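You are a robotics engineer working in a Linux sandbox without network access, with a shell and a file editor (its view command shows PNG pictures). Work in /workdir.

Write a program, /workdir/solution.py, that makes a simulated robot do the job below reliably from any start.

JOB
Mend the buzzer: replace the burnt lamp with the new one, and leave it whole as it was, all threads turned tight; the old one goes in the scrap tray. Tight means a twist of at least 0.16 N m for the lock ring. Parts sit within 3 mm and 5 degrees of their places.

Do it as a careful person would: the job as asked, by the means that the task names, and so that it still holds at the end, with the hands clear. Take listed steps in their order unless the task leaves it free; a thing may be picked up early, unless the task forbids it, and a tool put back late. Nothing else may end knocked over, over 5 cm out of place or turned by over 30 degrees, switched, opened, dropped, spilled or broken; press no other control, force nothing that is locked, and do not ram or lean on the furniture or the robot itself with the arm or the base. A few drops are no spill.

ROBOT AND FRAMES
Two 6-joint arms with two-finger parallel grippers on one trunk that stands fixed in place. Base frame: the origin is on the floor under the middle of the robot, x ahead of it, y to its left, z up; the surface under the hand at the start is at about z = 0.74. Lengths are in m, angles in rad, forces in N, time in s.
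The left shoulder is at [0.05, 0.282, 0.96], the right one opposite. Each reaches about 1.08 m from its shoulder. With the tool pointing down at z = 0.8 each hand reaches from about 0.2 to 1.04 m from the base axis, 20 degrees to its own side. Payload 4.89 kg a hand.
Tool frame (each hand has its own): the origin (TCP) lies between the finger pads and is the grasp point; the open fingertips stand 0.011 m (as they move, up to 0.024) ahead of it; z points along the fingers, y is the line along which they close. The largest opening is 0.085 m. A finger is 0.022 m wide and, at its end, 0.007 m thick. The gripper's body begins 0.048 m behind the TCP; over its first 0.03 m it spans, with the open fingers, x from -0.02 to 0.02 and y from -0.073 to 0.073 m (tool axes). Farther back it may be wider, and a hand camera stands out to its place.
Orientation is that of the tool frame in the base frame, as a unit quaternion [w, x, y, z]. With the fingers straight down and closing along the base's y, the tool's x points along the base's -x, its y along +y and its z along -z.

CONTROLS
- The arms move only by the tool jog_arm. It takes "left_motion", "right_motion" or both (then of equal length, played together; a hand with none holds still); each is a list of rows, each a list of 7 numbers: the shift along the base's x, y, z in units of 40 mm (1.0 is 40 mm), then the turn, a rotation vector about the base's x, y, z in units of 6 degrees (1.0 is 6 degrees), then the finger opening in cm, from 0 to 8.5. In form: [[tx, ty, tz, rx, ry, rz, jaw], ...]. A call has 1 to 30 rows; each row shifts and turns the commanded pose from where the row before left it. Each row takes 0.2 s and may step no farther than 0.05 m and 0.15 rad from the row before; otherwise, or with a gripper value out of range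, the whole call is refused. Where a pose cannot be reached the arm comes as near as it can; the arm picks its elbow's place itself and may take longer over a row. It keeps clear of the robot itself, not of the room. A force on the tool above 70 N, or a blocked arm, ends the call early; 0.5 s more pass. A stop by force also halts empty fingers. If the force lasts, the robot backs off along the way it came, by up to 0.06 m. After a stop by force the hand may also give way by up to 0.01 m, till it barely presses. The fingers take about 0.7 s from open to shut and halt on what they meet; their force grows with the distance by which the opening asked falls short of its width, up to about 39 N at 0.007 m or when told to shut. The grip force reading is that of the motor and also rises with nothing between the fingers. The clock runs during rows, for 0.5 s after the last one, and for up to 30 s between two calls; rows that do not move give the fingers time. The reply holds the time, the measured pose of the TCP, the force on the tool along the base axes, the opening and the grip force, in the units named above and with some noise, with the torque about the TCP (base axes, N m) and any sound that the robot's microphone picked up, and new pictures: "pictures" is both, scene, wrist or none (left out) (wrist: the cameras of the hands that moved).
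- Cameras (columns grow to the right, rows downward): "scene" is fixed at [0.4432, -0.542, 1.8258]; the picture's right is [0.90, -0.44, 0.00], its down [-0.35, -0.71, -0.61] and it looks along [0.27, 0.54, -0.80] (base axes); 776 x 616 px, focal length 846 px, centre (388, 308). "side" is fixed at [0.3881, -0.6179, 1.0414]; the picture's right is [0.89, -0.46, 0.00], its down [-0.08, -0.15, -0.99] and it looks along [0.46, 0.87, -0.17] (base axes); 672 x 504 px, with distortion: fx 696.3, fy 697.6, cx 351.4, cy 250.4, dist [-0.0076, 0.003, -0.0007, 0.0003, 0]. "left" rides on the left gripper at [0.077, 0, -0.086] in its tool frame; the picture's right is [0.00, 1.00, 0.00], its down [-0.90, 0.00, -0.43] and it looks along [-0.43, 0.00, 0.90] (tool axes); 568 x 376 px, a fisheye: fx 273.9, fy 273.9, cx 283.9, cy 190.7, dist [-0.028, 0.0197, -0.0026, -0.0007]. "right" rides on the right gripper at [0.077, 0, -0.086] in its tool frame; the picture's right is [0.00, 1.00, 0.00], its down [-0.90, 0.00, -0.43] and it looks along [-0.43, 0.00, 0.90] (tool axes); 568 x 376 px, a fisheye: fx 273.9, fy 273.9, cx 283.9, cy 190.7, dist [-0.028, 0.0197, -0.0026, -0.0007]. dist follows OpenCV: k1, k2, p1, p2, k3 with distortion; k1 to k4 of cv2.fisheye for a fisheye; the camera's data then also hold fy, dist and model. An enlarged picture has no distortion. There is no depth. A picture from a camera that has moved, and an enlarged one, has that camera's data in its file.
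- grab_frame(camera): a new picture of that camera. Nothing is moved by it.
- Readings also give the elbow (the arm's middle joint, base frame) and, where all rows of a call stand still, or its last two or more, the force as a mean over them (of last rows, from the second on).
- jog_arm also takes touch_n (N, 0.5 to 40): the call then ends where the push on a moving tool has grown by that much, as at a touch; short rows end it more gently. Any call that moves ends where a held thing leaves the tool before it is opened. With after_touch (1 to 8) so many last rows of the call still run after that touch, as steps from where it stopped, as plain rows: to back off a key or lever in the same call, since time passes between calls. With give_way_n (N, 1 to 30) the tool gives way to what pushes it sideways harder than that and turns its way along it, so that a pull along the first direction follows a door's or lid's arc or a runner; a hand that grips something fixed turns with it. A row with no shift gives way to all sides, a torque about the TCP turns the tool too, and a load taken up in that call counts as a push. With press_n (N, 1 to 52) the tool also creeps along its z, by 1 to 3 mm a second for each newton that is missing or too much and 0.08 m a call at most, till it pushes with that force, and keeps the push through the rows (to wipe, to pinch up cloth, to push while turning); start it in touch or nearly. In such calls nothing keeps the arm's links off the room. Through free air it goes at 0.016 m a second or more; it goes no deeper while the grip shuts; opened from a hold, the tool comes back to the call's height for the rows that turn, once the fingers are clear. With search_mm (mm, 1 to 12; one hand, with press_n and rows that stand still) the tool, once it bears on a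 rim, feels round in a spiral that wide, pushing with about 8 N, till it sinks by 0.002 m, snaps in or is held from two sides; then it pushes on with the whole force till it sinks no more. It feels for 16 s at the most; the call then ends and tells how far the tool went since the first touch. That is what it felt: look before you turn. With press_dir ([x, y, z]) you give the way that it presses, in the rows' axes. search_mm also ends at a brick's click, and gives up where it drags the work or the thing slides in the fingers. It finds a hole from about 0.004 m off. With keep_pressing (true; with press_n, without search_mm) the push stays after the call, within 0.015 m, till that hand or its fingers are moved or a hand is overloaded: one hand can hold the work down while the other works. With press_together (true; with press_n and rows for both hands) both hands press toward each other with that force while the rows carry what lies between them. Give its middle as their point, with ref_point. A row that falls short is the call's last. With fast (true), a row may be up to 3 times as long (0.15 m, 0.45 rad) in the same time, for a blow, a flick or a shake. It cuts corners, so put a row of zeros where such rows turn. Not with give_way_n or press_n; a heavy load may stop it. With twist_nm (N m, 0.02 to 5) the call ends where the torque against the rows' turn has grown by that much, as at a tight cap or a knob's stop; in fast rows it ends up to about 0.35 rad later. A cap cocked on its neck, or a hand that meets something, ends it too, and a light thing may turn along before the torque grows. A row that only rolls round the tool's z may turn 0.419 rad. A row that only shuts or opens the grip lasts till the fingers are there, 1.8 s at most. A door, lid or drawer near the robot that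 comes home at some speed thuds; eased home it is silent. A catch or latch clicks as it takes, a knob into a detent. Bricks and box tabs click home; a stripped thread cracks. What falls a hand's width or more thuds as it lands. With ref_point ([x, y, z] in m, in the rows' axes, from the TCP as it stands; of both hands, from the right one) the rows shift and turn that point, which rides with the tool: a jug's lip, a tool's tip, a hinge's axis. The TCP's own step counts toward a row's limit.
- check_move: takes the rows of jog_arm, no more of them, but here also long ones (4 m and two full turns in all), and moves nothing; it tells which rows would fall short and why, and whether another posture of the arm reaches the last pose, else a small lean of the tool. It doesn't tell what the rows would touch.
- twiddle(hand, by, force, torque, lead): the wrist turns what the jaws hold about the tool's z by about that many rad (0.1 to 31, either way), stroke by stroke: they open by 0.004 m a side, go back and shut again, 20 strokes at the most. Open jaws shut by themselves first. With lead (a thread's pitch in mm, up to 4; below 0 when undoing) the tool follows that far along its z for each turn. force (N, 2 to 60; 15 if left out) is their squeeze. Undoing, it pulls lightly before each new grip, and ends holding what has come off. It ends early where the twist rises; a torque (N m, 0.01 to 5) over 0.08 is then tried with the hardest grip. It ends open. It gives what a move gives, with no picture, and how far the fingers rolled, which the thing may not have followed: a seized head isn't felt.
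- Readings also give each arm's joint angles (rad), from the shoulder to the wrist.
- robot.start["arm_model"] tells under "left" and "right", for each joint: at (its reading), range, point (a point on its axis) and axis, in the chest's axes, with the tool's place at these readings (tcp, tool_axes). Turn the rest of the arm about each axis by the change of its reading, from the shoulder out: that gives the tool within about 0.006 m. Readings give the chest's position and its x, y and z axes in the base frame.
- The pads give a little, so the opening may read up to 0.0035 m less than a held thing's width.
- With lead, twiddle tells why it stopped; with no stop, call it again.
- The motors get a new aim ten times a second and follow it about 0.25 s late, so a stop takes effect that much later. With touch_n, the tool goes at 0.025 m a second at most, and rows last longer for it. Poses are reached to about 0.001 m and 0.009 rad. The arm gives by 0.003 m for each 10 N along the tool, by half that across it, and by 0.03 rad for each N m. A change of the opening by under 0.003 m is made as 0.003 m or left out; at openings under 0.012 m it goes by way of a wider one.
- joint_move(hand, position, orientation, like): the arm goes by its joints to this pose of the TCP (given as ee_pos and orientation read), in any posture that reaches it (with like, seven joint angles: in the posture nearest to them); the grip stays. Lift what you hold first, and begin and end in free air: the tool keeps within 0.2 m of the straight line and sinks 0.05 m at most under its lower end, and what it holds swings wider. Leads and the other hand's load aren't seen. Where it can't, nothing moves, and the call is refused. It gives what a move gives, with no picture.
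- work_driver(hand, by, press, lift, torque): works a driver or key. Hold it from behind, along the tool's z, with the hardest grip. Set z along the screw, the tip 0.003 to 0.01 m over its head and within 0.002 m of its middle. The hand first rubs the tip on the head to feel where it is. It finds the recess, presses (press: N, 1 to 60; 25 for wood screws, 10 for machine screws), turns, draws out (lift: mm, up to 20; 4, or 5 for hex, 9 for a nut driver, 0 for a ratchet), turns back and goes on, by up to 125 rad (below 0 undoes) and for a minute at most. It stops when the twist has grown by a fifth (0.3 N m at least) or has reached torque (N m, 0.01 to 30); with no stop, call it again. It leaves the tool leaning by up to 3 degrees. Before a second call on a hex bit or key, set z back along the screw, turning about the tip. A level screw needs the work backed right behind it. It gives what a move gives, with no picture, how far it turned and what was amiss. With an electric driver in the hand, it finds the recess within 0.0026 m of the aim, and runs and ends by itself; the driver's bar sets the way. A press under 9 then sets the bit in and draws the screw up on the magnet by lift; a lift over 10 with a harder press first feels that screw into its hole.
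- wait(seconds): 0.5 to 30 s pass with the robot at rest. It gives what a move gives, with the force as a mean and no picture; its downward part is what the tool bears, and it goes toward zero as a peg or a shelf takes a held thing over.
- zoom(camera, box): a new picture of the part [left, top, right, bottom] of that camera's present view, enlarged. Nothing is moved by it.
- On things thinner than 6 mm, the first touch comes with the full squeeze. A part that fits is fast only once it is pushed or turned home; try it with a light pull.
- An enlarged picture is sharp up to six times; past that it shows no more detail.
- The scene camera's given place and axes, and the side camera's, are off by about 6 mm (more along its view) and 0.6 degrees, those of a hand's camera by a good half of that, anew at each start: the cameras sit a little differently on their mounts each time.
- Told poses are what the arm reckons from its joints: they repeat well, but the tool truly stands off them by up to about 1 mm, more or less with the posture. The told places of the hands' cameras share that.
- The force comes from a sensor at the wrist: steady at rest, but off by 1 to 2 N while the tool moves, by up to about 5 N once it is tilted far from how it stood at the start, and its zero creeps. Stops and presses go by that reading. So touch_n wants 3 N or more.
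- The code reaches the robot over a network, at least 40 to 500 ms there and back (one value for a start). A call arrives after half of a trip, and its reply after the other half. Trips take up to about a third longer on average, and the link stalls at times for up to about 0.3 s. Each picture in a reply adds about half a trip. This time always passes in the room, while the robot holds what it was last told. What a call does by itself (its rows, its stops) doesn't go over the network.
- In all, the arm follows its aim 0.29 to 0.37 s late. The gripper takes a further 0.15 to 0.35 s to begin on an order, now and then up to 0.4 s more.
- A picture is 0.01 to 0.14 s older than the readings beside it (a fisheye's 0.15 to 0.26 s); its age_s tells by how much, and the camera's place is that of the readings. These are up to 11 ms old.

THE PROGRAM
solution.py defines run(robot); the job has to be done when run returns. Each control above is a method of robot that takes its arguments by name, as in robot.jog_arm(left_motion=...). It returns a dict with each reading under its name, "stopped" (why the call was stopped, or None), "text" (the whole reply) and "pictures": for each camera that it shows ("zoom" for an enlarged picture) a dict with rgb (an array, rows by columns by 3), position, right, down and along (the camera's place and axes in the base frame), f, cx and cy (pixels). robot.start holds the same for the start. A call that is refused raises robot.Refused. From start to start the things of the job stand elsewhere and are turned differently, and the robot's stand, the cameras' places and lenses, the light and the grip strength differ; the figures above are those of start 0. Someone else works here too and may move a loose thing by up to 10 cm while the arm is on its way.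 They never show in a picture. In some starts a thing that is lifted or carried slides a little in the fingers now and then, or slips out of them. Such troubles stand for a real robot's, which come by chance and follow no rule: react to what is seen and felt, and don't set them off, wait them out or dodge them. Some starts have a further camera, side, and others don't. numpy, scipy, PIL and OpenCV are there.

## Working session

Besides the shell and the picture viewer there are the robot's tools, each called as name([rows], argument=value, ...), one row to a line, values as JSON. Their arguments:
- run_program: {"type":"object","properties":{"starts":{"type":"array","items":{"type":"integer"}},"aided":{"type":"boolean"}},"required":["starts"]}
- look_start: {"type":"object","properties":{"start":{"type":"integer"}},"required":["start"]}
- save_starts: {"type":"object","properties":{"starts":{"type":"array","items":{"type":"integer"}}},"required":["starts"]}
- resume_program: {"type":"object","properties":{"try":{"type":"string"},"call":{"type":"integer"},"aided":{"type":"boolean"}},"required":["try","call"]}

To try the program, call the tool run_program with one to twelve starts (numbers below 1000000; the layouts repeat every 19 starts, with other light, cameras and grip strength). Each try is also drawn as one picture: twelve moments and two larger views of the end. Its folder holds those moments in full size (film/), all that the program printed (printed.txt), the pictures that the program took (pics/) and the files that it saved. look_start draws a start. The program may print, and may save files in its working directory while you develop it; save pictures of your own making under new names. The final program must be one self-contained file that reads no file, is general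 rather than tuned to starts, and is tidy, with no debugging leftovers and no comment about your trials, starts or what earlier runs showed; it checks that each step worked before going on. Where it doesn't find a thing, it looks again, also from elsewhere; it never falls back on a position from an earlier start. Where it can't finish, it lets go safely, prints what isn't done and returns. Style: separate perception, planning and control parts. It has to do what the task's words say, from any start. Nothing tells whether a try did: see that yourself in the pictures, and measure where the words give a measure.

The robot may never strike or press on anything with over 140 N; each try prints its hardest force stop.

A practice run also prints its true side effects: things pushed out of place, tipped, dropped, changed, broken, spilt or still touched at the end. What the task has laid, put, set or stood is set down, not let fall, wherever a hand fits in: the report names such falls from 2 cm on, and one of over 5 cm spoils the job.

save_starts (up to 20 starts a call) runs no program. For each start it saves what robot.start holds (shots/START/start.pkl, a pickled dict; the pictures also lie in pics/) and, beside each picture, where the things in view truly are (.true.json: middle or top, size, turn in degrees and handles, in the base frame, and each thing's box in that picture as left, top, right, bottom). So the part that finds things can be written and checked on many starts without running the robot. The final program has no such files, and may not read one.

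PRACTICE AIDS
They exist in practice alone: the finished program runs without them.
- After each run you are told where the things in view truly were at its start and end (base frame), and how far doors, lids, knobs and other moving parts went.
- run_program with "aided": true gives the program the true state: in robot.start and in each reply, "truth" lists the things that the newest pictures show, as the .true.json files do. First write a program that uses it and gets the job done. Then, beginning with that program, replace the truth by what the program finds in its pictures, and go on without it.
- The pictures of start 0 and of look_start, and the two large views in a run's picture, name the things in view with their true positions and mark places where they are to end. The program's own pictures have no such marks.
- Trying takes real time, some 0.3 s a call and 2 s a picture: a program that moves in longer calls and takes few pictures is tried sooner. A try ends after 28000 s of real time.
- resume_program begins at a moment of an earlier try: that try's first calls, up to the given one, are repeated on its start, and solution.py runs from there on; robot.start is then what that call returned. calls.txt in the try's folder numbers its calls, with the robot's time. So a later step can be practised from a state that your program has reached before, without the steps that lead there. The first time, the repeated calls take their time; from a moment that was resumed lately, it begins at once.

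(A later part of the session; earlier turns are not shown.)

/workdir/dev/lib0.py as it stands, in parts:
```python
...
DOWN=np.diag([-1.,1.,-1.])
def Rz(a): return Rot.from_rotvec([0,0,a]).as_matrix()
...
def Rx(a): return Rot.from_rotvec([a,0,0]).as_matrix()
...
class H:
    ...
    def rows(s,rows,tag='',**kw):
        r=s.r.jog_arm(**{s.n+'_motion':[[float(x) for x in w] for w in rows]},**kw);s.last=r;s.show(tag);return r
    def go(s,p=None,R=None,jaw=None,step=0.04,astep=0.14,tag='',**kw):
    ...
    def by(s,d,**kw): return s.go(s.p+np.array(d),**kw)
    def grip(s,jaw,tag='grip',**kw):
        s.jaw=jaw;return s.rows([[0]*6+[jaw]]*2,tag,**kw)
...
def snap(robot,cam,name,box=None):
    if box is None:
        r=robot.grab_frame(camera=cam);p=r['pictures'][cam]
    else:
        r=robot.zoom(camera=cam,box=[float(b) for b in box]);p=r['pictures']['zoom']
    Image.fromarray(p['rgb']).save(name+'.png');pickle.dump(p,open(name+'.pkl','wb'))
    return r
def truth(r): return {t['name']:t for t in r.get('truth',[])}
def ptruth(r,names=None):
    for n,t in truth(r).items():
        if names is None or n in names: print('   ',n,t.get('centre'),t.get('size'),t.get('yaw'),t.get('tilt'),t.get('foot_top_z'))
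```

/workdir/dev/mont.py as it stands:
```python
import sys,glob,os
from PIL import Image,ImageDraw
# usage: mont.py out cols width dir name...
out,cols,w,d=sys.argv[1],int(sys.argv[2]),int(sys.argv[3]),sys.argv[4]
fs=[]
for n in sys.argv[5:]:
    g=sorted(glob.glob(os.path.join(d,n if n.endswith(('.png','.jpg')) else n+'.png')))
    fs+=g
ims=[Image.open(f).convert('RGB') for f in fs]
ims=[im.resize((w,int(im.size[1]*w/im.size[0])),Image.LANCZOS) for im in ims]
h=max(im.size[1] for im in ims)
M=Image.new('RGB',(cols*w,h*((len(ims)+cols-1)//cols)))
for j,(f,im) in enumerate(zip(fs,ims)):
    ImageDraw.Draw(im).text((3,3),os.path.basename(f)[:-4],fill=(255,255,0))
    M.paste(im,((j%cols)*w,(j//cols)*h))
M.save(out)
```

View /workdir/tmp/a.png

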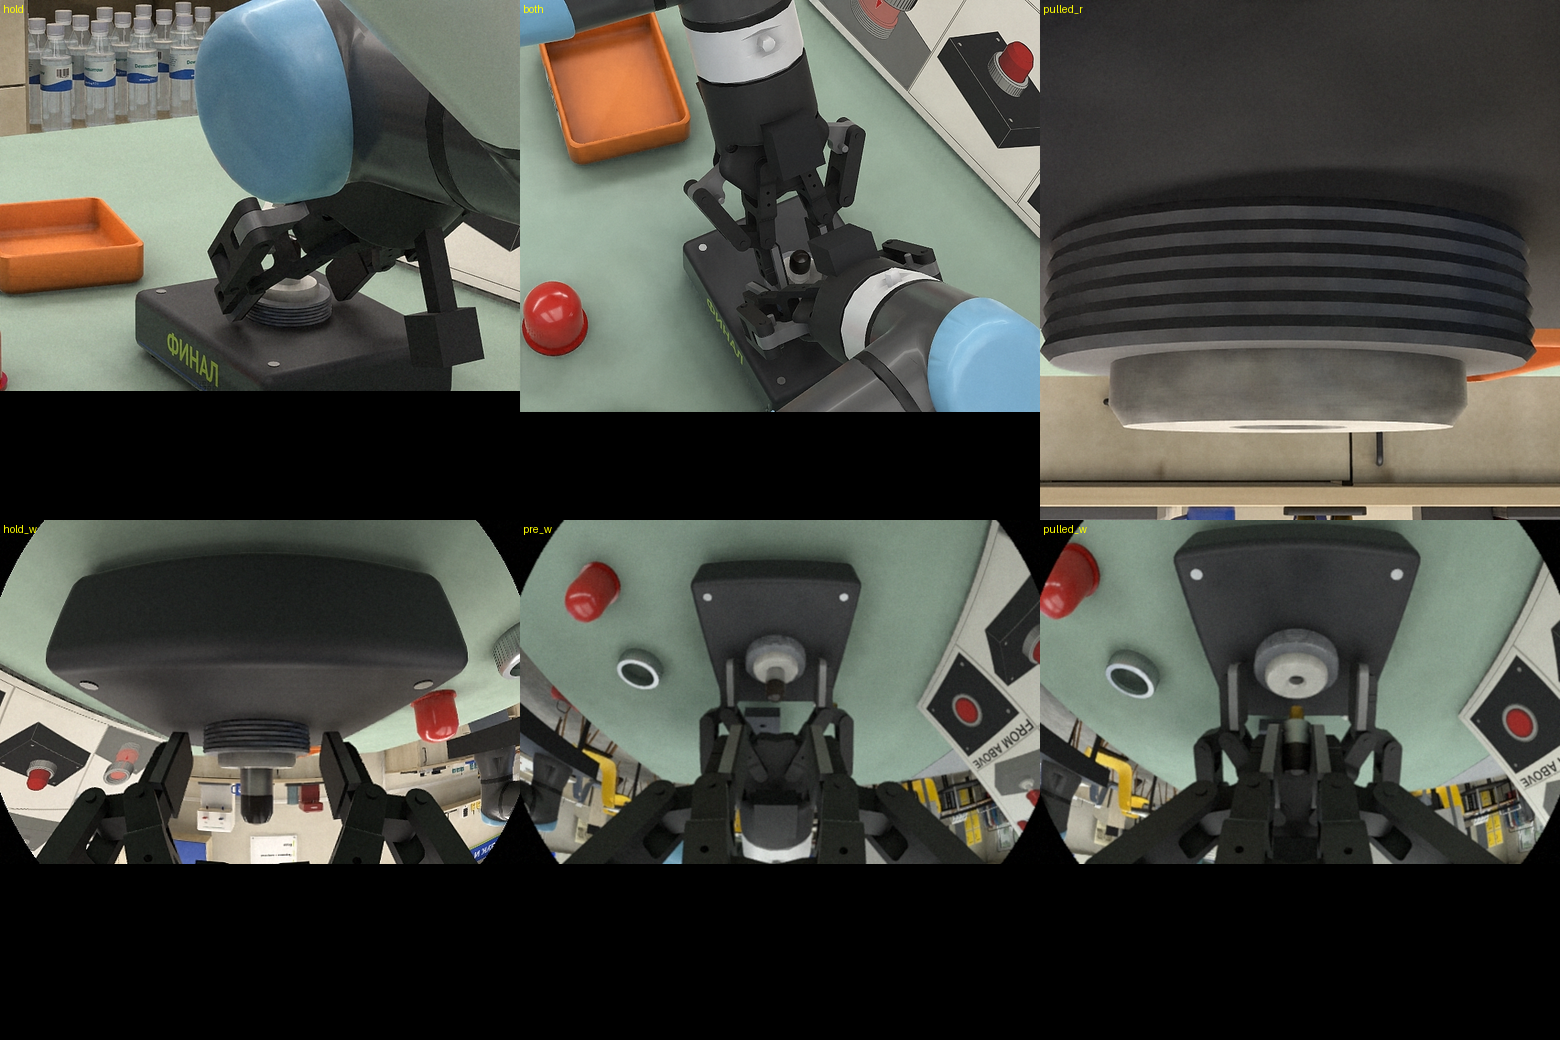

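```bash
cd /workdir
cat > dev/e7.py <<'E'
def run(robot):
    h=H(robot,'right');L=H(robot,'left');L.jaw=0;h.jaw=6.6
    RL=L.R
    L.by([0,0.04,0.03],tag='away')
    h.last=L.last
    h.by([0,-0.02,0.08],tag='hup')
    h.go([0.7,-0.2,0.9],Rz(np.pi/2)@DOWN,jaw=3.0,tag='hup')
    L.last=h.last
    R2=Rx(np.radians(25))@Rz(-np.pi/2)@DOWN
    L.go([0.75,0.24,0.83],R2,tag='tray')
    L.go([0.75,0.24,0.78],R2,tag='tray')
    L.go([0.75,0.24,0.75],R2,step=0.002,touch_n=3,tag='tray')
    ptruth(snap(robot,'side','intray',[240,270,360,380]),['burnt lamp'])
    L.grip(3.0)
    L.by([0,0,0.1])
    ptruth(snap(robot,'left','intray2'),['burnt lamp'])
    L.go([0.6,0.3,0.95],DOWN)
    h.last=L.last
    r=snap(robot,'right','x');n=truth(r)['new lamp']
    c=np.array(n['centre']);yaw=np.radians(n['yaw']);u=np.array([np.cos(yaw),np.sin(yaw),0])
    # tool x = head direction
    R=Rz(yaw)@DOWN
    g=c-u*0.005
    h.go([g[0],g[1],0.83],R,jaw=3.0,tag='overlamp')
    snap(robot,'right','lamp_z',[234,150,334,230])
    h.go([g[0],g[1],0.775],R,tag='dn')
    h.go([g[0],g[1],0.755],R,step=0.002,touch_n=4,tag='touch')
    h.by([0,0,0.001])
    h.grip(0)
    h.by([0,0,0.03])
    ptruth(snap(robot,'right','lamp_held',[224,200,344,320]),['new lamp'])
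    h.go([0.85,-0.13,0.82],R)
    Rs=Rz(-np.pi/2)@DOWN
    h.go([0.58,-0.25,0.82],Rs,tag='stage')
    h.go([0.58,-0.25,0.772],Rs,tag='stage')
    h.go([0.58,-0.25,0.755],Rs,step=0.002,touch_n=4,tag='touch')
    h.grip(2.4)
    ptruth(snap(robot,'right','staged',[224,200,344,320]),['new lamp'])
    h.by([0,0,0.05])
    robot.wait(seconds=3)
    ptruth(snap(robot,'right','staged2'),['new lamp'])
E
cat dev/lib0.py dev/e7.py > solution.py; tail -5 runs/008_start0/calls.txt
```

```text
66 206.7 s jog_arm
67 208.1 s jog_arm
68 208.2 s zoom
69 208.6 s grab_frame
70 208.8 s zoom
```

resume_program(try="runs/008_start0", call=67, aided=true)

```text
start 0: the program ran to its end; ended at 250 s after 29 calls; force stops 0; side effects: none; picture: runs/009_start0/film.png
truly, at the start (base frame, m): red dome middle [0.785, 0.0, 0.811], turned -90.0 degrees; new lamp middle [0.849, -0.123, 0.747], turned -22.0 degrees; lock ring middle [0.785, 0.0, 0.79], turned -90.0 degrees; buzz scrap top [0.75, 0.25, 0.744], turned -101.0 degrees; scrap tray middle [0.75, 0.25, 0.754], turned -101.0 degrees; lamp holder middle [0.765, -0.2, 0.748], turned -90.0 degrees; buzzer base middle [0.785, 0.0, 0.768], turned -90.0 degrees
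truly, at the end (base frame, m): red dome middle [0.619, 0.07, 0.761], turned -90.0 degrees; new lamp middle [0.581, -0.255, 0.747], turned 0.0 degrees; lock ring middle [0.619, -0.05, 0.748], turned 150.0 degrees; burnt lamp middle [0.749, 0.248, 0.752], turned 0.0 degrees; buzz scrap top [0.75, 0.25, 0.744], turned -101.0 degrees; lamp holder middle [0.765, -0.2, 0.748], turned -90.0 degrees; scrap tray middle [0.75, 0.25, 0.754], turned -101.0 degrees; buzzer base middle [0.785, 0.0, 0.768], turned -90.0 degrees
, 0.05] w=0.0296 g=0.1 q7=-1.337 stop=None []
[] t=221.7 p=[0.7498, 0.2392, 0.873] rv=[ 19.5  19.9 -88.3] F=[-0.7, -1.2, -0.6] T=[0.19, -0.11, 0.0] w=0.0296 g=0.2 q7=-1.339 stop=None []
    burnt lamp [0.749, 0.248, 0.752] [0.015, 0.015, 0.036] 0.0 90 [0.743, 0.76]
[] t=225.2 p=[0.5996, 0.301, 0.9496] rv=[0.1 0.2 0. ] F=[1.1, -0.9, 0.0] T=[0.16, 0.15, 0.01] w=0.0296 g=0.1 q7=-0.026 stop=None []
[overlamp] t=229.0 p=[0.8445, -0.1208, 0.8306] rv=[ -0.1   0.  -22. ] F=[-0.4, -0.1, 0.7] T=[0.02, -0.06, 0.0] w=0.0304 g=0.2 q7=0.588 stop=None []
[dn] t=230.5 p=[0.8446, -0.121, 0.7749] rv=[ -0.1   0.  -21.9] F=[0.1, 0.1, 0.4] T=[-0.04, 0.02, 0.02] w=0.0304 g=0.2 q7=0.586 stop=None []
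[touch] t=232.8 p=[0.8444, -0.1207, 0.7636] rv=[ -0.1   0.  -21.9] F=[-0.4, 0.1, 1.1] T=[-0.02, -0.04, 0.01] w=0.0304 g=0.1 q7=0.586 stop=stopped in row 9 (right hand): the force on the tool changed by as muc []
[] t=233.8 p=[0.8446, -0.1206, 0.7646] rv=[ -0.1  -0.1 -21.9] F=[-0.1, 0.3, -0.1] T=[-0.06, -0.01, 0.0] w=0.0304 g=0.0 q7=0.586 stop=None []
[grip] t=235.5 p=[0.8445, -0.1207, 0.7648] rv=[  0.3  -0.1 -21.9] F=[-0.3, 0.3, 0.3] T=[-0.04, -0.04, 0.0] w=0.0148 g=39.1 q7=0.585 stop=None []
[] t=236.5 p=[0.8444, -0.1209, 0.7945] rv=[  0.3  -0.1 -21.9] F=[0.0, 0.4, -0.5] T=[-0.08, 0.01, -0.03] w=0.0148 g=39.1 q7=0.585 stop=None []
    new lamp [0.85, -0.123, 0.777] [0.015, 0.015, 0.036] 68.0 90 [0.77, 0.785]
[] t=237.8 p=[0.8498, -0.1302, 0.8202] rv=[ -0.1   0.  -22.4] F=[-0.6, 0.1, -0.4] T=[-0.02, -0.07, -0.02] w=0.0148 g=38.7 q7=0.583 stop=None []
[stage] t=240.4 p=[0.5798, -0.2501, 0.8196] rv=[  0.1   0.4 -89.8] F=[-0.1, 0.6, -0.1] T=[-0.09, 0.0, 0.02] w=0.0148 g=38.6 q7=1.635 stop=None []
[stage] t=241.5 p=[0.5802, -0.2501, 0.7724] rv=[  0.3  -0.3 -89.8] F=[0.0, 0.5, 0.9] T=[-0.06, -0.01, 0.02] w=0.0148 g=39.6 q7=1.637 stop=None []
[touch] t=243.4 p=[0.5803, -0.2502, 0.7659] rv=[ -0.3  -0.4 -89.8] F=[-0.2, 1.0, 1.3] T=[-0.1, -0.02, 0.02] w=0.0148 g=38.6 q7=1.639 stop=stopped in row 7 (right hand): the force on the tool changed by as muc []
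[grip] t=245.0 p=[0.5803, -0.2502, 0.7659] rv=[ -0.5   0.1 -89.8] F=[-0.3, 0.3, -0.1] T=[-0.04, -0.04, 0.01] w=0.0236 g=0.0 q7=1.637 stop=None []
    new lamp [0.581, -0.255, 0.747] [0.015, 0.015, 0.036] 0.0 90 [0.739, 0.756]
[] t=246.5 p=[0.58, -0.2503, 0.8155] rv=[ -0.4   0.1 -89.8] F=[-0.5, 0.8, -0.3] T=[-0.11, -0.07, -0.02] w=0.0236 g=0.0 q7=1.637 stop=None []
    new lamp [0.581, -0.255, 0.747] [0.015, 0.015, 0.036] 0.0 90 [0.739, 0.756]
```

```bash
cd /workdir && d=$(ls -d runs/* | tail -1); head -16 $d/printed.txt | cut -c1-200;  python3 dev/mont.py tmp/a.png 3 460 $d intray intray2 staged2 lamp_z lamp_held staged; tail -3 $d/calls.txt
```

```text
[away] t=209.3 p=[0.7857, 0.0463, 0.88] rv=[-23.4 -23.6 -87.8] F=[0.6, 0.3, -0.1] T=[-0.01, 0.08, -0.1] w=0.0148 g=38.6 q7=-1.386 stop=None []
[hup] t=210.5 p=[0.7847, -0.0215, 0.8369] rv=[ 35.1 -35.1  85.2] F=[-1.0, 1.6, -1.5] T=[0.0, -0.11, -0.16] w=0.0663 g=0.1 q7=-1.398 stop=stopped in row 3 (right hand): the held thing left the tool; th
[hup] t=212.4 p=[0.7001, -0.2004, 0.9002] rv=[ 0.  -0.4 89.8] F=[0.4, 0.7, -0.2] T=[-0.11, 0.08, -0.02] w=0.0304 g=0.1 q7=-1.438 stop=None []
[tray] t=215.5 p=[0.749, 0.2403, 0.8308] rv=[ 19.6  19.5 -88.7] F=[-0.6, -1.1, 0.1] T=[0.16, -0.1, 0.02] w=0.0148 g=38.9 q7=-1.349 stop=None []
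[tray] t=216.7 p=[0.75, 0.2397, 0.7806] rv=[ 19.6  19.5 -88.2] F=[-0.7, -0.7, 0.2] T=[0.1, -0.09, 0.03] w=0.0148 g=37.9 q7=-1.339 stop=None []
[tray] t=218.5 p=[0.75, 0.2392, 0.7734] rv=[ 19.6  19.5 -88.2] F=[-0.2, -0.7, 1.1] T=[0.05, -0.04, 0.06] w=0.0148 g=39.2 q7=-1.337 stop=stopped in row 6 (left hand): the force on the tool changed by a
    burnt lamp [0.75, 0.25, 0.757] [0.015, 0.015, 0.036] -88.0 56 [0.74, 0.773]
[grip] t=220.4 p=[0.75, 0.2393, 0.7734] rv=[ 19.5  19.6 -88.2] F=[-0.5, -0.6, 0.9] T=[0.04, -0.07, 0.05] w=0.0296 g=0.1 q7=-1.337 stop=None []
[] t=221.7 p=[0.7498, 0.2392, 0.873] rv=[ 19.5  19.9 -88.3] F=[-0.7, -1.2, -0.6] T=[0.19, -0.11, 0.0] w=0.0296 g=0.2 q7=-1.339 stop=None []
    burnt lamp [0.749, 0.248, 0.752] [0.015, 0.015, 0.036] 0.0 90 [0.743, 0.76]
[] t=225.2 p=[0.5996, 0.301, 0.9496] rv=[0.1 0.2 0. ] F=[1.1, -0.9, 0.0] T=[0.16, 0.15, 0.01] w=0.0296 g=0.1 q7=-0.026 stop=None []
[overlamp] t=229.0 p=[0.8445, -0.1208, 0.8306] rv=[ -0.1   0.  -22. ] F=[-0.4, -0.1, 0.7] T=[0.02, -0.06, 0.0] w=0.0304 g=0.2 q7=0.588 stop=None []
[dn] t=230.5 p=[0.8446, -0.121, 0.7749] rv=[ -0.1   0.  -21.9] F=[0.1, 0.1, 0.4] T=[-0.04, 0.02, 0.02] w=0.0304 g=0.2 q7=0.586 stop=None []
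[touch] t=232.8 p=[0.8444, -0.1207, 0.7636] rv=[ -0.1   0.  -21.9] F=[-0.4, 0.1, 1.1] T=[-0.02, -0.04, 0.01] w=0.0304 g=0.1 q7=0.586 stop=stopped in row 9 (right hand): the force on the tool changed b
[] t=233.8 p=[0.8446, -0.1206, 0.7646] rv=[ -0.1  -0.1 -21.9] F=[-0.1, 0.3, -0.1] T=[-0.06, -0.01, 0.0] w=0.0304 g=0.0 q7=0.586 stop=None []
[grip] t=235.5 p=[0.8445, -0.1207, 0.7648] rv=[  0.3  -0.1 -21.9] F=[-0.3, 0.3, 0.3] T=[-0.04, -0.04, 0.0] w=0.0148 g=39.1 q7=0.585 stop=None []
94 246.5 s jog_arm
95 250.1 s wait
96 250.2 s grab_frame
```

View /workdir/tmp/a.png

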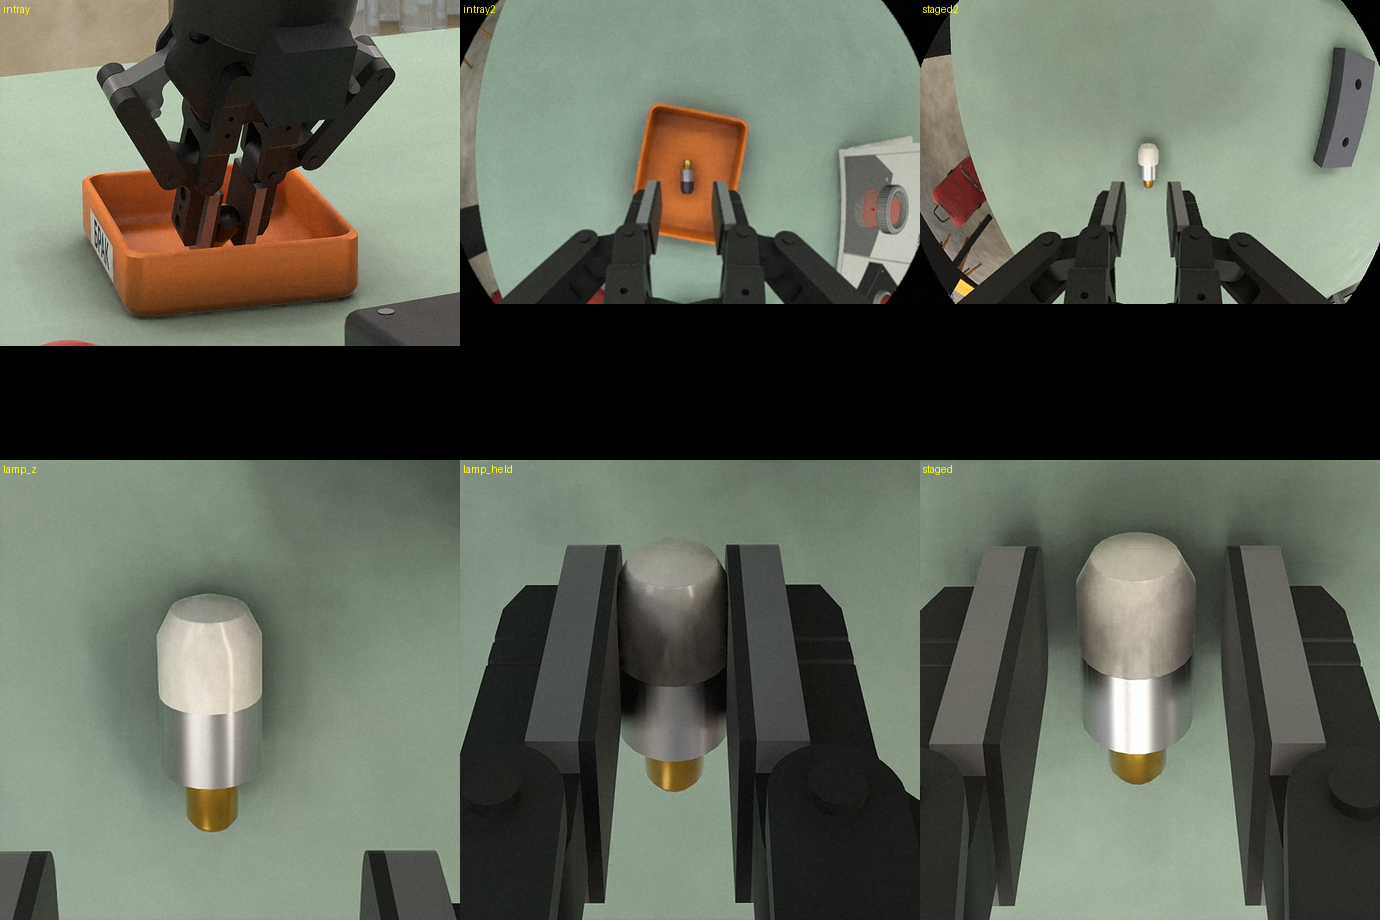

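```bash
cd /workdir && cat >> dev/lib0.py <<'E'
def proj(p,X):
    d=np.array(X,float)-p['position'];v=np.array([d@p['right'],d@p['down'],d@p['along']])
    if p.get('model')=='fisheye':
        r=np.hypot(v[0],v[1]);t=np.arctan2(r,v[2]);k=p['dist'];td=t*(1+k[0]*t**2+k[1]*t**4+k[2]*t**6+k[3]*t**8)
        return np.array([p['cx']+p['f']*td*v[0]/r,p['cy']+p['fy']*td*v[1]/r])
    return np.array([p['cx']+p['f']*v[0]/v[2],p['cy']+p['f']*v[1]/v[2]])
def zoomat(robot,cam,name,X,half=50):
    p=robot.grab_frame(camera=cam)['pictures'][cam];u,v=proj(p,X)
    return snap(robot,cam,name,[u-half,v-half,u+half,v+half])
E
cat > dev/e8.py <<'E'
def run(robot):
    h=H(robot,'right');L=H(robot,'left')
    c=np.array([0.581,-0.255,0.7475]);u=np.array([0,-1.,0])
    R=Rx(-np.pi/4)@Rz(np.pi/2)@DOWN
    h.go([0.58,-0.25,0.85],Rz(0)@DOWN,jaw=3.0)
    h.go([0.58,-0.25,0.85],Rz(np.pi/2)@DOWN)
    g=c+u*(0.0125-0.01825-0.0094)+[0,0,0.0165]
    h.go(g+[0,0,0.05],R,tag='pre')
    zoomat(robot,'right','pre',c)
    h.go(g+[0,0,0.01],R,tag='pre')
    h.go(g-[0,0,0.006],R,step=0.002,touch_n=4,tag='touch')
    h.by([0,0,0.0007])
    h.grip(0)
    tcp=h.p;Rg=h.R
    lam=Rg.T@(c-tcp);print('lamp in tool',lam)
    h.by([0,0,0.03])
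    ptruth(snap(robot,'right','held',[224,180,344,300]),['new lamp'])
    h.go([0.62,-0.2,0.86],R)
    RI=Rx(np.pi/4)@Rz(np.pi/2)@DOWN
    s=np.array([0.785,0,0.796])
    p=s+[0,0,0.01825+0.008]-RI@lam
    h.go(p+[0,0,0.03],RI,tag='over')
    h.go(p,RI,tag='over')
    ptruth(snap(robot,'right','over',[224,180,344,300]),['new lamp'])
    L.last=h.last
    L.go([0.69,0.08,0.87],Rz(-0.7)@DOWN,jaw=8.5,tag='look')
    snap(robot,'left','look')
    zoomat(robot,'left','lookz',s+[0,0,0.015],30)
    zoomat(robot,'scene','scn',s+[0,0,0.015],40)
    h.last=L.last
    for k in range(10):
        r=h.rows([[0,0,-0.002/0.04,0,0,0,0]]+[[0]*7]*2,tag='in')
        if abs(r['right_force'][2])>35:break
    ptruth(zoomat(robot,'left','in',s+[0,0,0.015],30),['new lamp'])
E
cat dev/lib0.py dev/e8.py > solution.py
```

```text
(no output)
```

resume_program(try="runs/009_start0", call=95, aided=true)

```text
start 0: the program ran to its end; ended at 290 s after 33 calls; force stops 0; side effects: buzz lamp is still touched; picture: runs/010_start0/film.png
truly, at the start (base frame, m): red dome middle [0.785, 0.0, 0.811], turned -90.0 degrees; new lamp middle [0.849, -0.123, 0.747], turned -22.0 degrees; lock ring middle [0.785, 0.0, 0.79], turned -90.0 degrees; buzz scrap top [0.75, 0.25, 0.744], turned -101.0 degrees; scrap tray middle [0.75, 0.25, 0.754], turned -101.0 degrees; lamp holder middle [0.765, -0.2, 0.748], turned -90.0 degrees; buzzer base middle [0.785, 0.0, 0.768], turned -90.0 degrees
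truly, at the end (base frame, m): red dome middle [0.619, 0.07, 0.761], turned -90.0 degrees; new lamp middle [0.785, 0.0, 0.805], turned -81.0 degrees; lock ring middle [0.619, -0.05, 0.748], turned 150.0 degrees; burnt lamp middle [0.749, 0.248, 0.752], turned 0.0 degrees; buzz scrap top [0.75, 0.25, 0.744], turned -101.0 degrees; buzzer base middle [0.785, 0.0, 0.768], turned -90.0 degrees; lamp holder middle [0.765, -0.2, 0.748], turned -90.0 degrees; scrap tray middle [0.75, 0.25, 0.754], turned -101.0 degrees; leaflet middle [1.064, 0.084, 0.873], turned -82.0 degrees
] w=0.0148 g=38.8 q7=-1.054 stop=None []
lamp in tool [-0.0026 -0.0004  0.0234]
[] t=265.7 p=[0.5804, -0.2403, 0.7953] rv=[-35.   35.   84.6] F=[-0.3, 1.3, -0.9] T=[-0.22, 0.03, 0.08] w=0.0148 g=39.4 q7=-1.054 stop=None []
    new lamp [0.58, -0.256, 0.777] [0.015, 0.015, 0.036] 0.0 90 [0.769, 0.786]
[] t=267.4 p=[0.6201, -0.1998, 0.86] rv=[-35.2  35.   85.2] F=[-0.1, 1.0, -0.7] T=[-0.18, 0.04, 0.08] w=0.0148 g=38.9 q7=-1.021 stop=None []
[over] t=270.5 p=[0.7842, -0.0185, 0.8678] rv=[ 35.  -34.8  85. ] F=[-1.7, 1.0, -1.5] T=[0.06, -0.22, -0.2] w=0.0148 g=38.6 q7=-1.386 stop=None []
[over] t=271.5 p=[0.7847, -0.0184, 0.8368] rv=[ 35.4 -35.4  85. ] F=[-1.6, 1.5, -0.7] T=[-0.07, -0.19, -0.15] w=0.0148 g=38.7 q7=-1.389 stop=None []
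    new lamp [0.784, 0.0, 0.819] [0.015, 0.015, 0.036] -81.0 0 [0.801, 0.838]
[look] t=274.1 p=[0.69, 0.0795, 0.8699] rv=[ -0.1   0.  -40. ] F=[-0.4, 0.1, 0.2] T=[0.0, -0.07, 0.02] w=0.0847 g=0.0 q7=-0.391 stop=None []
[in] t=276.9 p=[0.7847, -0.0187, 0.8346] rv=[ 35.4 -35.4  85. ] F=[-1.4, 1.4, -0.9] T=[-0.04, -0.15, -0.18] w=0.0148 g=38.9 q7=-1.389 stop=None []
[in] t=278.2 p=[0.7847, -0.0186, 0.8324] rv=[ 35.4 -35.4  85. ] F=[-1.4, 1.3, -0.5] T=[-0.07, -0.14, -0.17] w=0.0148 g=39.1 q7=-1.389 stop=None []
[in] t=279.7 p=[0.7848, -0.0185, 0.8305] rv=[ 35.4 -35.4  85. ] F=[-1.5, 1.3, -0.6] T=[-0.06, -0.16, -0.19] w=0.0148 g=39.2 q7=-1.389 stop=None []
[in] t=281.1 p=[0.7847, -0.0183, 0.8287] rv=[ 35.4 -35.4  85. ] F=[-1.2, 1.8, -0.9] T=[-0.07, -0.15, -0.14] w=0.0148 g=38.6 q7=-1.389 stop=None []
[in] t=282.5 p=[0.7846, -0.0185, 0.8264] rv=[ 35.4 -35.4  85. ] F=[-1.1, 1.4, -0.9] T=[-0.05, -0.13, -0.12] w=0.0148 g=38.7 q7=-1.389 stop=None []
[in] t=283.8 p=[0.7845, -0.0186, 0.8243] rv=[ 35.4 -35.4  85. ] F=[-0.8, 1.3, -0.9] T=[-0.05, -0.14, -0.15] w=0.0148 g=38.7 q7=-1.389 stop=None []
[in] t=285.2 p=[0.7848, -0.0184, 0.8225] rv=[ 35.4 -35.4  85. ] F=[-1.4, 1.7, 0.6] T=[-0.1, -0.17, -0.17] w=0.0148 g=38.5 q7=-1.389 stop=None []
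[in] t=286.5 p=[0.7849, -0.0184, 0.8224] rv=[ 35.5 -35.7  85. ] F=[-1.4, 1.7, 3.7] T=[-0.05, -0.13, -0.15] w=0.0148 g=39.4 q7=-1.391 stop=None []
[in] t=287.9 p=[0.7853, -0.0185, 0.8223] rv=[ 35.7 -35.8  85. ] F=[-2.0, 1.7, 7.3] T=[0.02, -0.15, -0.17] w=0.0148 g=38.9 q7=-1.393 stop=None []
[in] t=289.2 p=[0.7855, -0.0188, 0.8224] rv=[ 35.7 -35.9  85. ] F=[-3.0, 1.3, 11.0] T=[0.08, -0.07, -0.11] w=0.0148 g=39.0 q7=-1.395 stop=None []
    new lamp [0.785, 0.0, 0.805] [0.015, 0.015, 0.036] -81.0 1 [0.787, 0.824]
```

```bash
cd /workdir && d=$(ls -d runs/* | tail -1); head -14 $d/printed.txt | cut -c1-170;  python3 dev/mont.py tmp/a.png 4 420 $d pre held over look lookz scn in; tail -17 $d/calls.txt | head -5
```

```text
[] t=253.4 p=[0.5799, -0.2497, 0.8506] rv=[ 0.  -0.3  0.3] F=[-0.4, 0.8, -0.2] T=[-0.11, -0.05, -0.01] w=0.0296 g=0.1 q7=0.065 stop=None []
[] t=256.5 p=[0.5797, -0.2497, 0.8495] rv=[-0.3  0.1 90.1] F=[-0.5, 0.7, 0.1] T=[-0.1, -0.07, 0.0] w=0.0296 g=0.0 q7=-1.501 stop=None []
[pre] t=258.5 p=[0.5817, -0.2401, 0.8144] rv=[-35.1  34.9  84.6] F=[0.3, 0.5, 0.2] T=[-0.01, 0.07, 0.05] w=0.0296 g=0.2 q7=-1.056 stop=None []
[pre] t=260.2 p=[0.5807, -0.2398, 0.7734] rv=[-35.4  35.5  85.1] F=[0.0, 0.8, -0.4] T=[-0.12, 0.05, 0.07] w=0.0296 g=0.1 q7=-1.058 stop=None []
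[touch] t=262.2 p=[0.5804, -0.2402, 0.7647] rv=[-35.4  35.5  85.1] F=[1.1, 1.0, 0.9] T=[-0.09, 0.14, 0.0] w=0.0296 g=0.7 q7=-1.059 stop=stopped in row 7 (right hand): the
[] t=263.2 p=[0.5803, -0.2403, 0.7648] rv=[-35.2  35.   85. ] F=[0.7, 1.2, -0.1] T=[-0.14, 0.15, 0.01] w=0.0296 g=0.0 q7=-1.065 stop=None []
[grip] t=264.7 p=[0.5806, -0.2403, 0.7659] rv=[-35.1  35.1  84.7] F=[0.5, 0.5, 1.2] T=[-0.09, 0.11, 0.02] w=0.0148 g=38.8 q7=-1.054 stop=None []
lamp in tool [-0.0026 -0.0004  0.0234]
[] t=265.7 p=[0.5804, -0.2403, 0.7953] rv=[-35.   35.   84.6] F=[-0.3, 1.3, -0.9] T=[-0.22, 0.03, 0.08] w=0.0148 g=39.4 q7=-1.054 stop=None []
    new lamp [0.58, -0.256, 0.777] [0.015, 0.015, 0.036] 0.0 90 [0.769, 0.786]
[] t=267.4 p=[0.6201, -0.1998, 0.86] rv=[-35.2  35.   85.2] F=[-0.1, 1.0, -0.7] T=[-0.18, 0.04, 0.08] w=0.0148 g=38.9 q7=-1.021 stop=None []
[over] t=270.5 p=[0.7842, -0.0185, 0.8678] rv=[ 35.  -34.8  85. ] F=[-1.7, 1.0, -1.5] T=[0.06, -0.22, -0.2] w=0.0148 g=38.6 q7=-1.386 stop=None []
[over] t=271.5 p=[0.7847, -0.0184, 0.8368] rv=[ 35.4 -35.4  85. ] F=[-1.6, 1.5, -0.7] T=[-0.07, -0.19, -0.15] w=0.0148 g=38.7 q7=-1.389 stop=None []
    new lamp [0.784, 0.0, 0.819] [0.015, 0.015, 0.036] -81.0 0 [0.801, 0.838]
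112 274.2 s grab_frame
113 274.4 s grab_frame
114 274.6 s zoom
115 274.9 s grab_frame
116 275.1 s zoom
```

View /workdir/tmp/a.png

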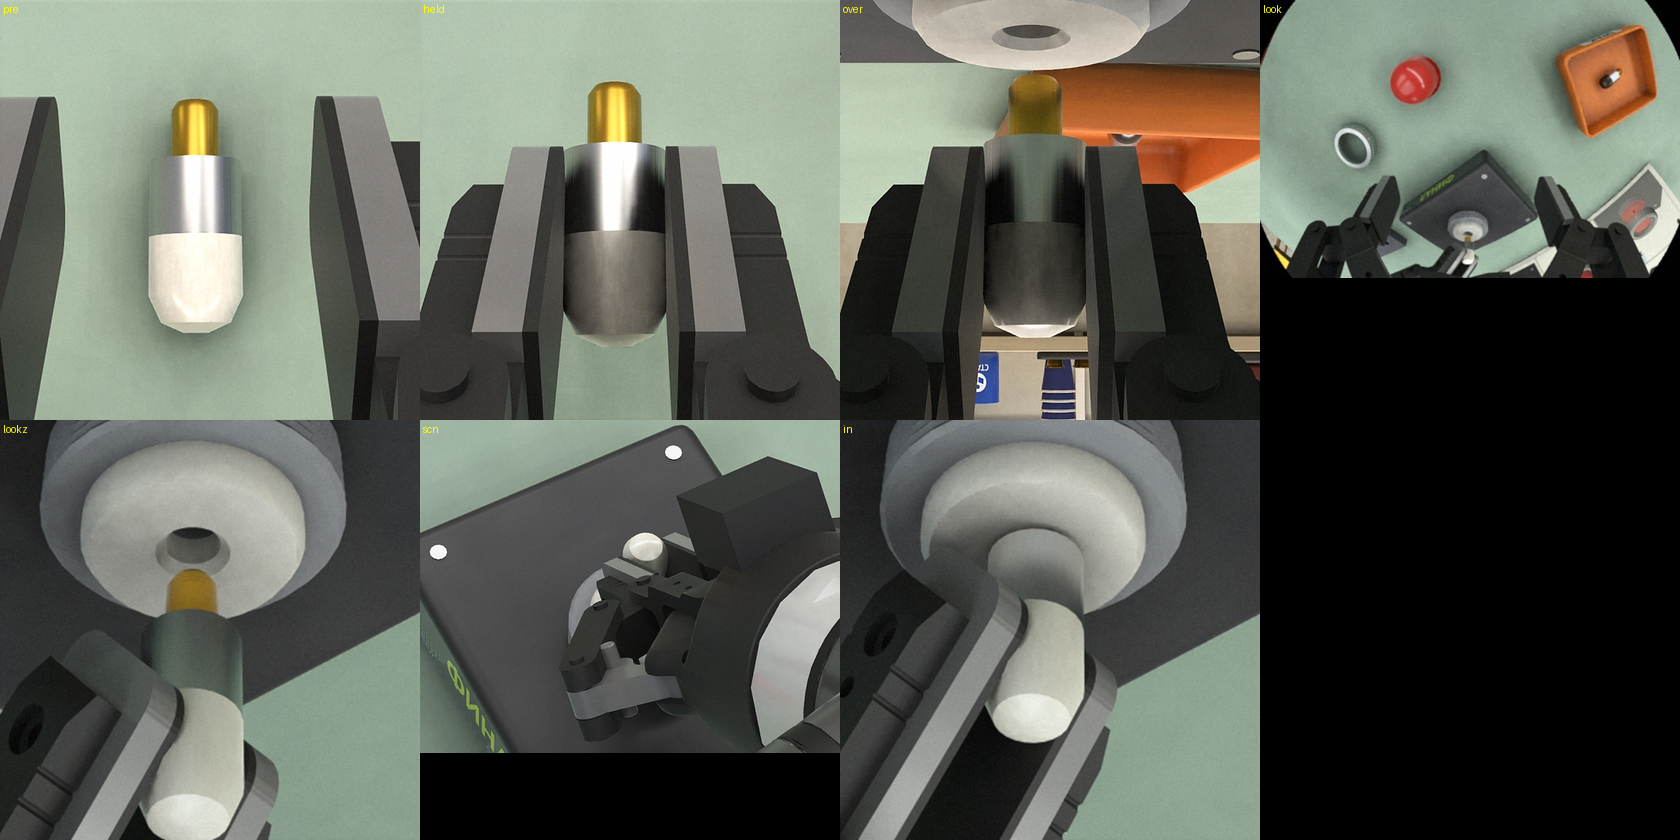

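```bash
cd /workdir
cat > dev/e9.py <<'E'
def run(robot):
    h=H(robot,'right');L=H(robot,'left')
    h.by([0,0,0.003])
    h.grip(3.0)
    ptruth(snap(robot,'left','rel'),['new lamp'])
    h.by([0,-0.03,0.05])
    L.last=h.last;L.go([0.6,0.3,0.95],DOWN);h.last=L.last
    h.go([0.785,0,0.88],DOWN,jaw=0)
    h.go([0.785,0,0.853],DOWN)
    h.go([0.785,0,0.84],DOWN,step=0.002,touch_n=4,tag='touch')
    for k in range(9):
        r=h.rows([[0,0,-0.002/0.04,0,0,0,0]]+[[0]*7]*2,tag='push')
        if abs(r['right_force'][2])>40:break
    ptruth(snap(robot,'side','pressed',[380,300,450,380]),['new lamp'])
    h.go([0.785,0,0.88],DOWN)
    h.go([0.619,0.07,0.88],DOWN,jaw=6.5)
    h.go([0.619,0.07,0.773],DOWN)
    h.grip(3.5)
    h.go([0.619,0.07,0.865],DOWN)
    h.go([0.785,0.0015,0.865],DOWN)
    h.go([0.785,0.0015,0.835],DOWN)
    h.go([0.785,0.0015,0.81],DOWN,step=0.002,touch_n=5,tag='dome')
    h.grip(6.5)
    ptruth(snap(robot,'side','domeon',[380,300,450,380]),['red dome'])
    h.go([0.785,0,0.88],DOWN)
    h.go([0.619,-0.05,0.88],DOWN,jaw=8.0)
    h.go([0.619,-0.05,0.764],DOWN)
    h.grip(0)
    h.go([0.619,-0.05,0.865],DOWN)
    h.go([0.785,0,0.865],DOWN)
    h.go([0.785,0,0.80],DOWN,step=0.002,touch_n=5,tag='ring')
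    ptruth(snap(robot,'side','ringon',[380,300,450,380]),['lock ring'])
    for k in range(4):
        h.rows([[0,0,-0.0001/0.04,0,0,-3,0]]*8+[[0]*7]*2,tag='turn',twist_nm=0.15,press_n=4)
        ptruth(snap(robot,'right','x'),['lock ring'])
        w=h.R
        h.grip(7.2)
        h.rows([[0,0,0,0,0,3,7.2]]*8,tag='back')
        h.grip(0)
E
cat dev/lib0.py dev/e9.py > solution.py; tail -3 runs/010_start0/calls.txt
```

```text
126 289.2 s jog_arm
127 289.3 s grab_frame
128 289.5 s zoom
```

resume_program(try="runs/010_start0", call=126, aided=true)

```text
start 0: the program ran to its end; ended at 386 s after 56 calls; force stops 0; side effects: buzz ring is still touched; picture: runs/011_start0/film.png
truly, at the start (base frame, m): red dome middle [0.785, 0.0, 0.811], turned -90.0 degrees; new lamp middle [0.849, -0.123, 0.747], turned -22.0 degrees; lock ring middle [0.785, 0.0, 0.79], turned -90.0 degrees; buzz scrap top [0.75, 0.25, 0.744], turned -101.0 degrees; scrap tray middle [0.75, 0.25, 0.754], turned -101.0 degrees; lamp holder middle [0.765, -0.2, 0.748], turned -90.0 degrees; buzzer base middle [0.785, 0.0, 0.768], turned -90.0 degrees
truly, at the end (base frame, m): red dome middle [0.785, 0.001, 0.811], turned -91.0 degrees; new lamp middle [0.785, 0.0, 0.804], turned -77.0 degrees; lock ring middle [0.785, 0.0, 0.793], turned -64.0 degrees; burnt lamp middle [0.749, 0.248, 0.752], turned 0.0 degrees; buzz scrap top [0.75, 0.25, 0.744], turned -101.0 degrees; buzzer base middle [0.785, 0.0, 0.768], turned -90.0 degrees; lamp holder middle [0.765, -0.2, 0.748], turned -90.0 degrees; scrap tray middle [0.75, 0.25, 0.754], turned -101.0 degrees; leaflet middle [1.064, 0.084, 0.873], turned -82.0 degrees
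w=0.0597 g=38.4 q7=2.878 stop=None []
    lock ring [0.785, 0.0, 0.795] [0.06, 0.06, 0.017] 5.0 0 [0.786, 0.803]
[grip] t=353.1 p=[0.7855, -0.0003, 0.8103] rv=[  -0.    -0.2 -144. ] F=[-1.0, -0.1, 0.9] T=[0.0, -0.14, 0.01] w=0.0724 g=0.0 q7=2.878 stop=None []
[back] t=355.4 p=[0.7856, -0.0002, 0.8085] rv=[ 0.2 -0.1 -0.1] F=[0.1, 0.6, 0.8] T=[-0.08, 0.02, 0.02] w=0.0728 g=0.1 q7=0.365 stop=None []
[grip] t=357.9 p=[0.7856, -0.0004, 0.8086] rv=[ 0.1 -0.1 -0.1] F=[0.0, 0.5, 1.0] T=[-0.1, 0.01, 0.01] w=0.0593 g=39.2 q7=0.367 stop=None []
[turn] t=360.6 p=[0.7849, -0.0006, 0.8078] rv=[  -0.    -0.2 -144.1] F=[-1.1, 0.1, 3.8] T=[-0.12, 0.02, 0.04] w=0.0593 g=38.3 q7=2.882 stop=None []
    lock ring [0.785, 0.0, 0.794] [0.06, 0.06, 0.017] -139.0 0 [0.786, 0.803]
[grip] t=363.0 p=[0.7849, -0.0006, 0.8078] rv=[  -0.    -0.2 -144.1] F=[0.1, 0.5, -0.1] T=[-0.09, 0.02, 0.0] w=0.0724 g=0.1 q7=2.882 stop=None []
[back] t=365.3 p=[0.785, -0.0004, 0.8059] rv=[ 0.2 -0.1  0.2] F=[0.4, 0.0, 0.4] T=[-0.01, 0.06, 0.01] w=0.0724 g=0.1 q7=0.36 stop=None []
[grip] t=367.5 p=[0.7851, -0.0005, 0.8061] rv=[ 0.1 -0.1  0. ] F=[0.2, -0.2, 0.5] T=[0.0, 0.04, 0.0] w=0.0583 g=38.0 q7=0.365 stop=None []
[turn] t=370.3 p=[0.7852, -0.0003, 0.8051] rv=[  -0.2   -0.2 -144.4] F=[-0.9, 0.2, 3.6] T=[-0.09, 0.08, 0.05] w=0.0576 g=36.0 q7=2.885 stop=None []
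    lock ring [0.785, 0.0, 0.793] [0.06, 0.06, 0.017] 80.0 0 [0.785, 0.802]
[grip] t=372.1 p=[0.7851, -0.0006, 0.8032] rv=[  -0.2   -0.2 -143.9] F=[0.0, 0.6, 0.6] T=[-0.11, 0.01, 0.02] w=0.072 g=0.1 q7=2.876 stop=None []
[back] t=374.5 p=[0.785, -0.0002, 0.8028] rv=[ 0.1 -0.2  0. ] F=[-0.3, -0.1, 0.2] T=[0.01, -0.02, 0.01] w=0.072 g=0.1 q7=0.365 stop=None []
[grip] t=376.2 p=[0.7849, -0.0005, 0.8029] rv=[ 0.  -0.2 -0.1] F=[-0.4, 0.2, 0.4] T=[-0.05, -0.05, 0.01] w=0.0587 g=38.5 q7=0.365 stop=None []
[turn] t=379.0 p=[0.7853, -0.0002, 0.8021] rv=[  -0.2   -0.2 -144.3] F=[-2.3, -1.3, 5.7] T=[-0.01, 0.07, 0.03] w=0.0587 g=38.2 q7=2.883 stop=None []
    lock ring [0.785, 0.0, 0.793] [0.06, 0.06, 0.017] -64.0 0 [0.784, 0.801]
[grip] t=381.4 p=[0.7853, -0.0003, 0.8022] rv=[  -0.2    0.2 -144.4] F=[-0.2, 0.2, 0.5] T=[-0.05, -0.02, -0.01] w=0.0728 g=0.1 q7=2.883 stop=None []
[back] t=383.9 p=[0.7853, -0.0003, 0.7994] rv=[-0.1 -0.1 -0.1] F=[-0.1, 0.1, 0.2] T=[0.0, -0.01, -0.01] w=0.0728 g=0.0 q7=0.367 stop=None []
[grip] t=386.4 p=[0.7854, -0.0002, 0.7997] rv=[ 0.  -0.1 -0.1] F=[-0.1, 0.3, 0.4] T=[-0.03, 0.01, -0.01] w=0.0593 g=38.6 q7=0.367 stop=None []
```

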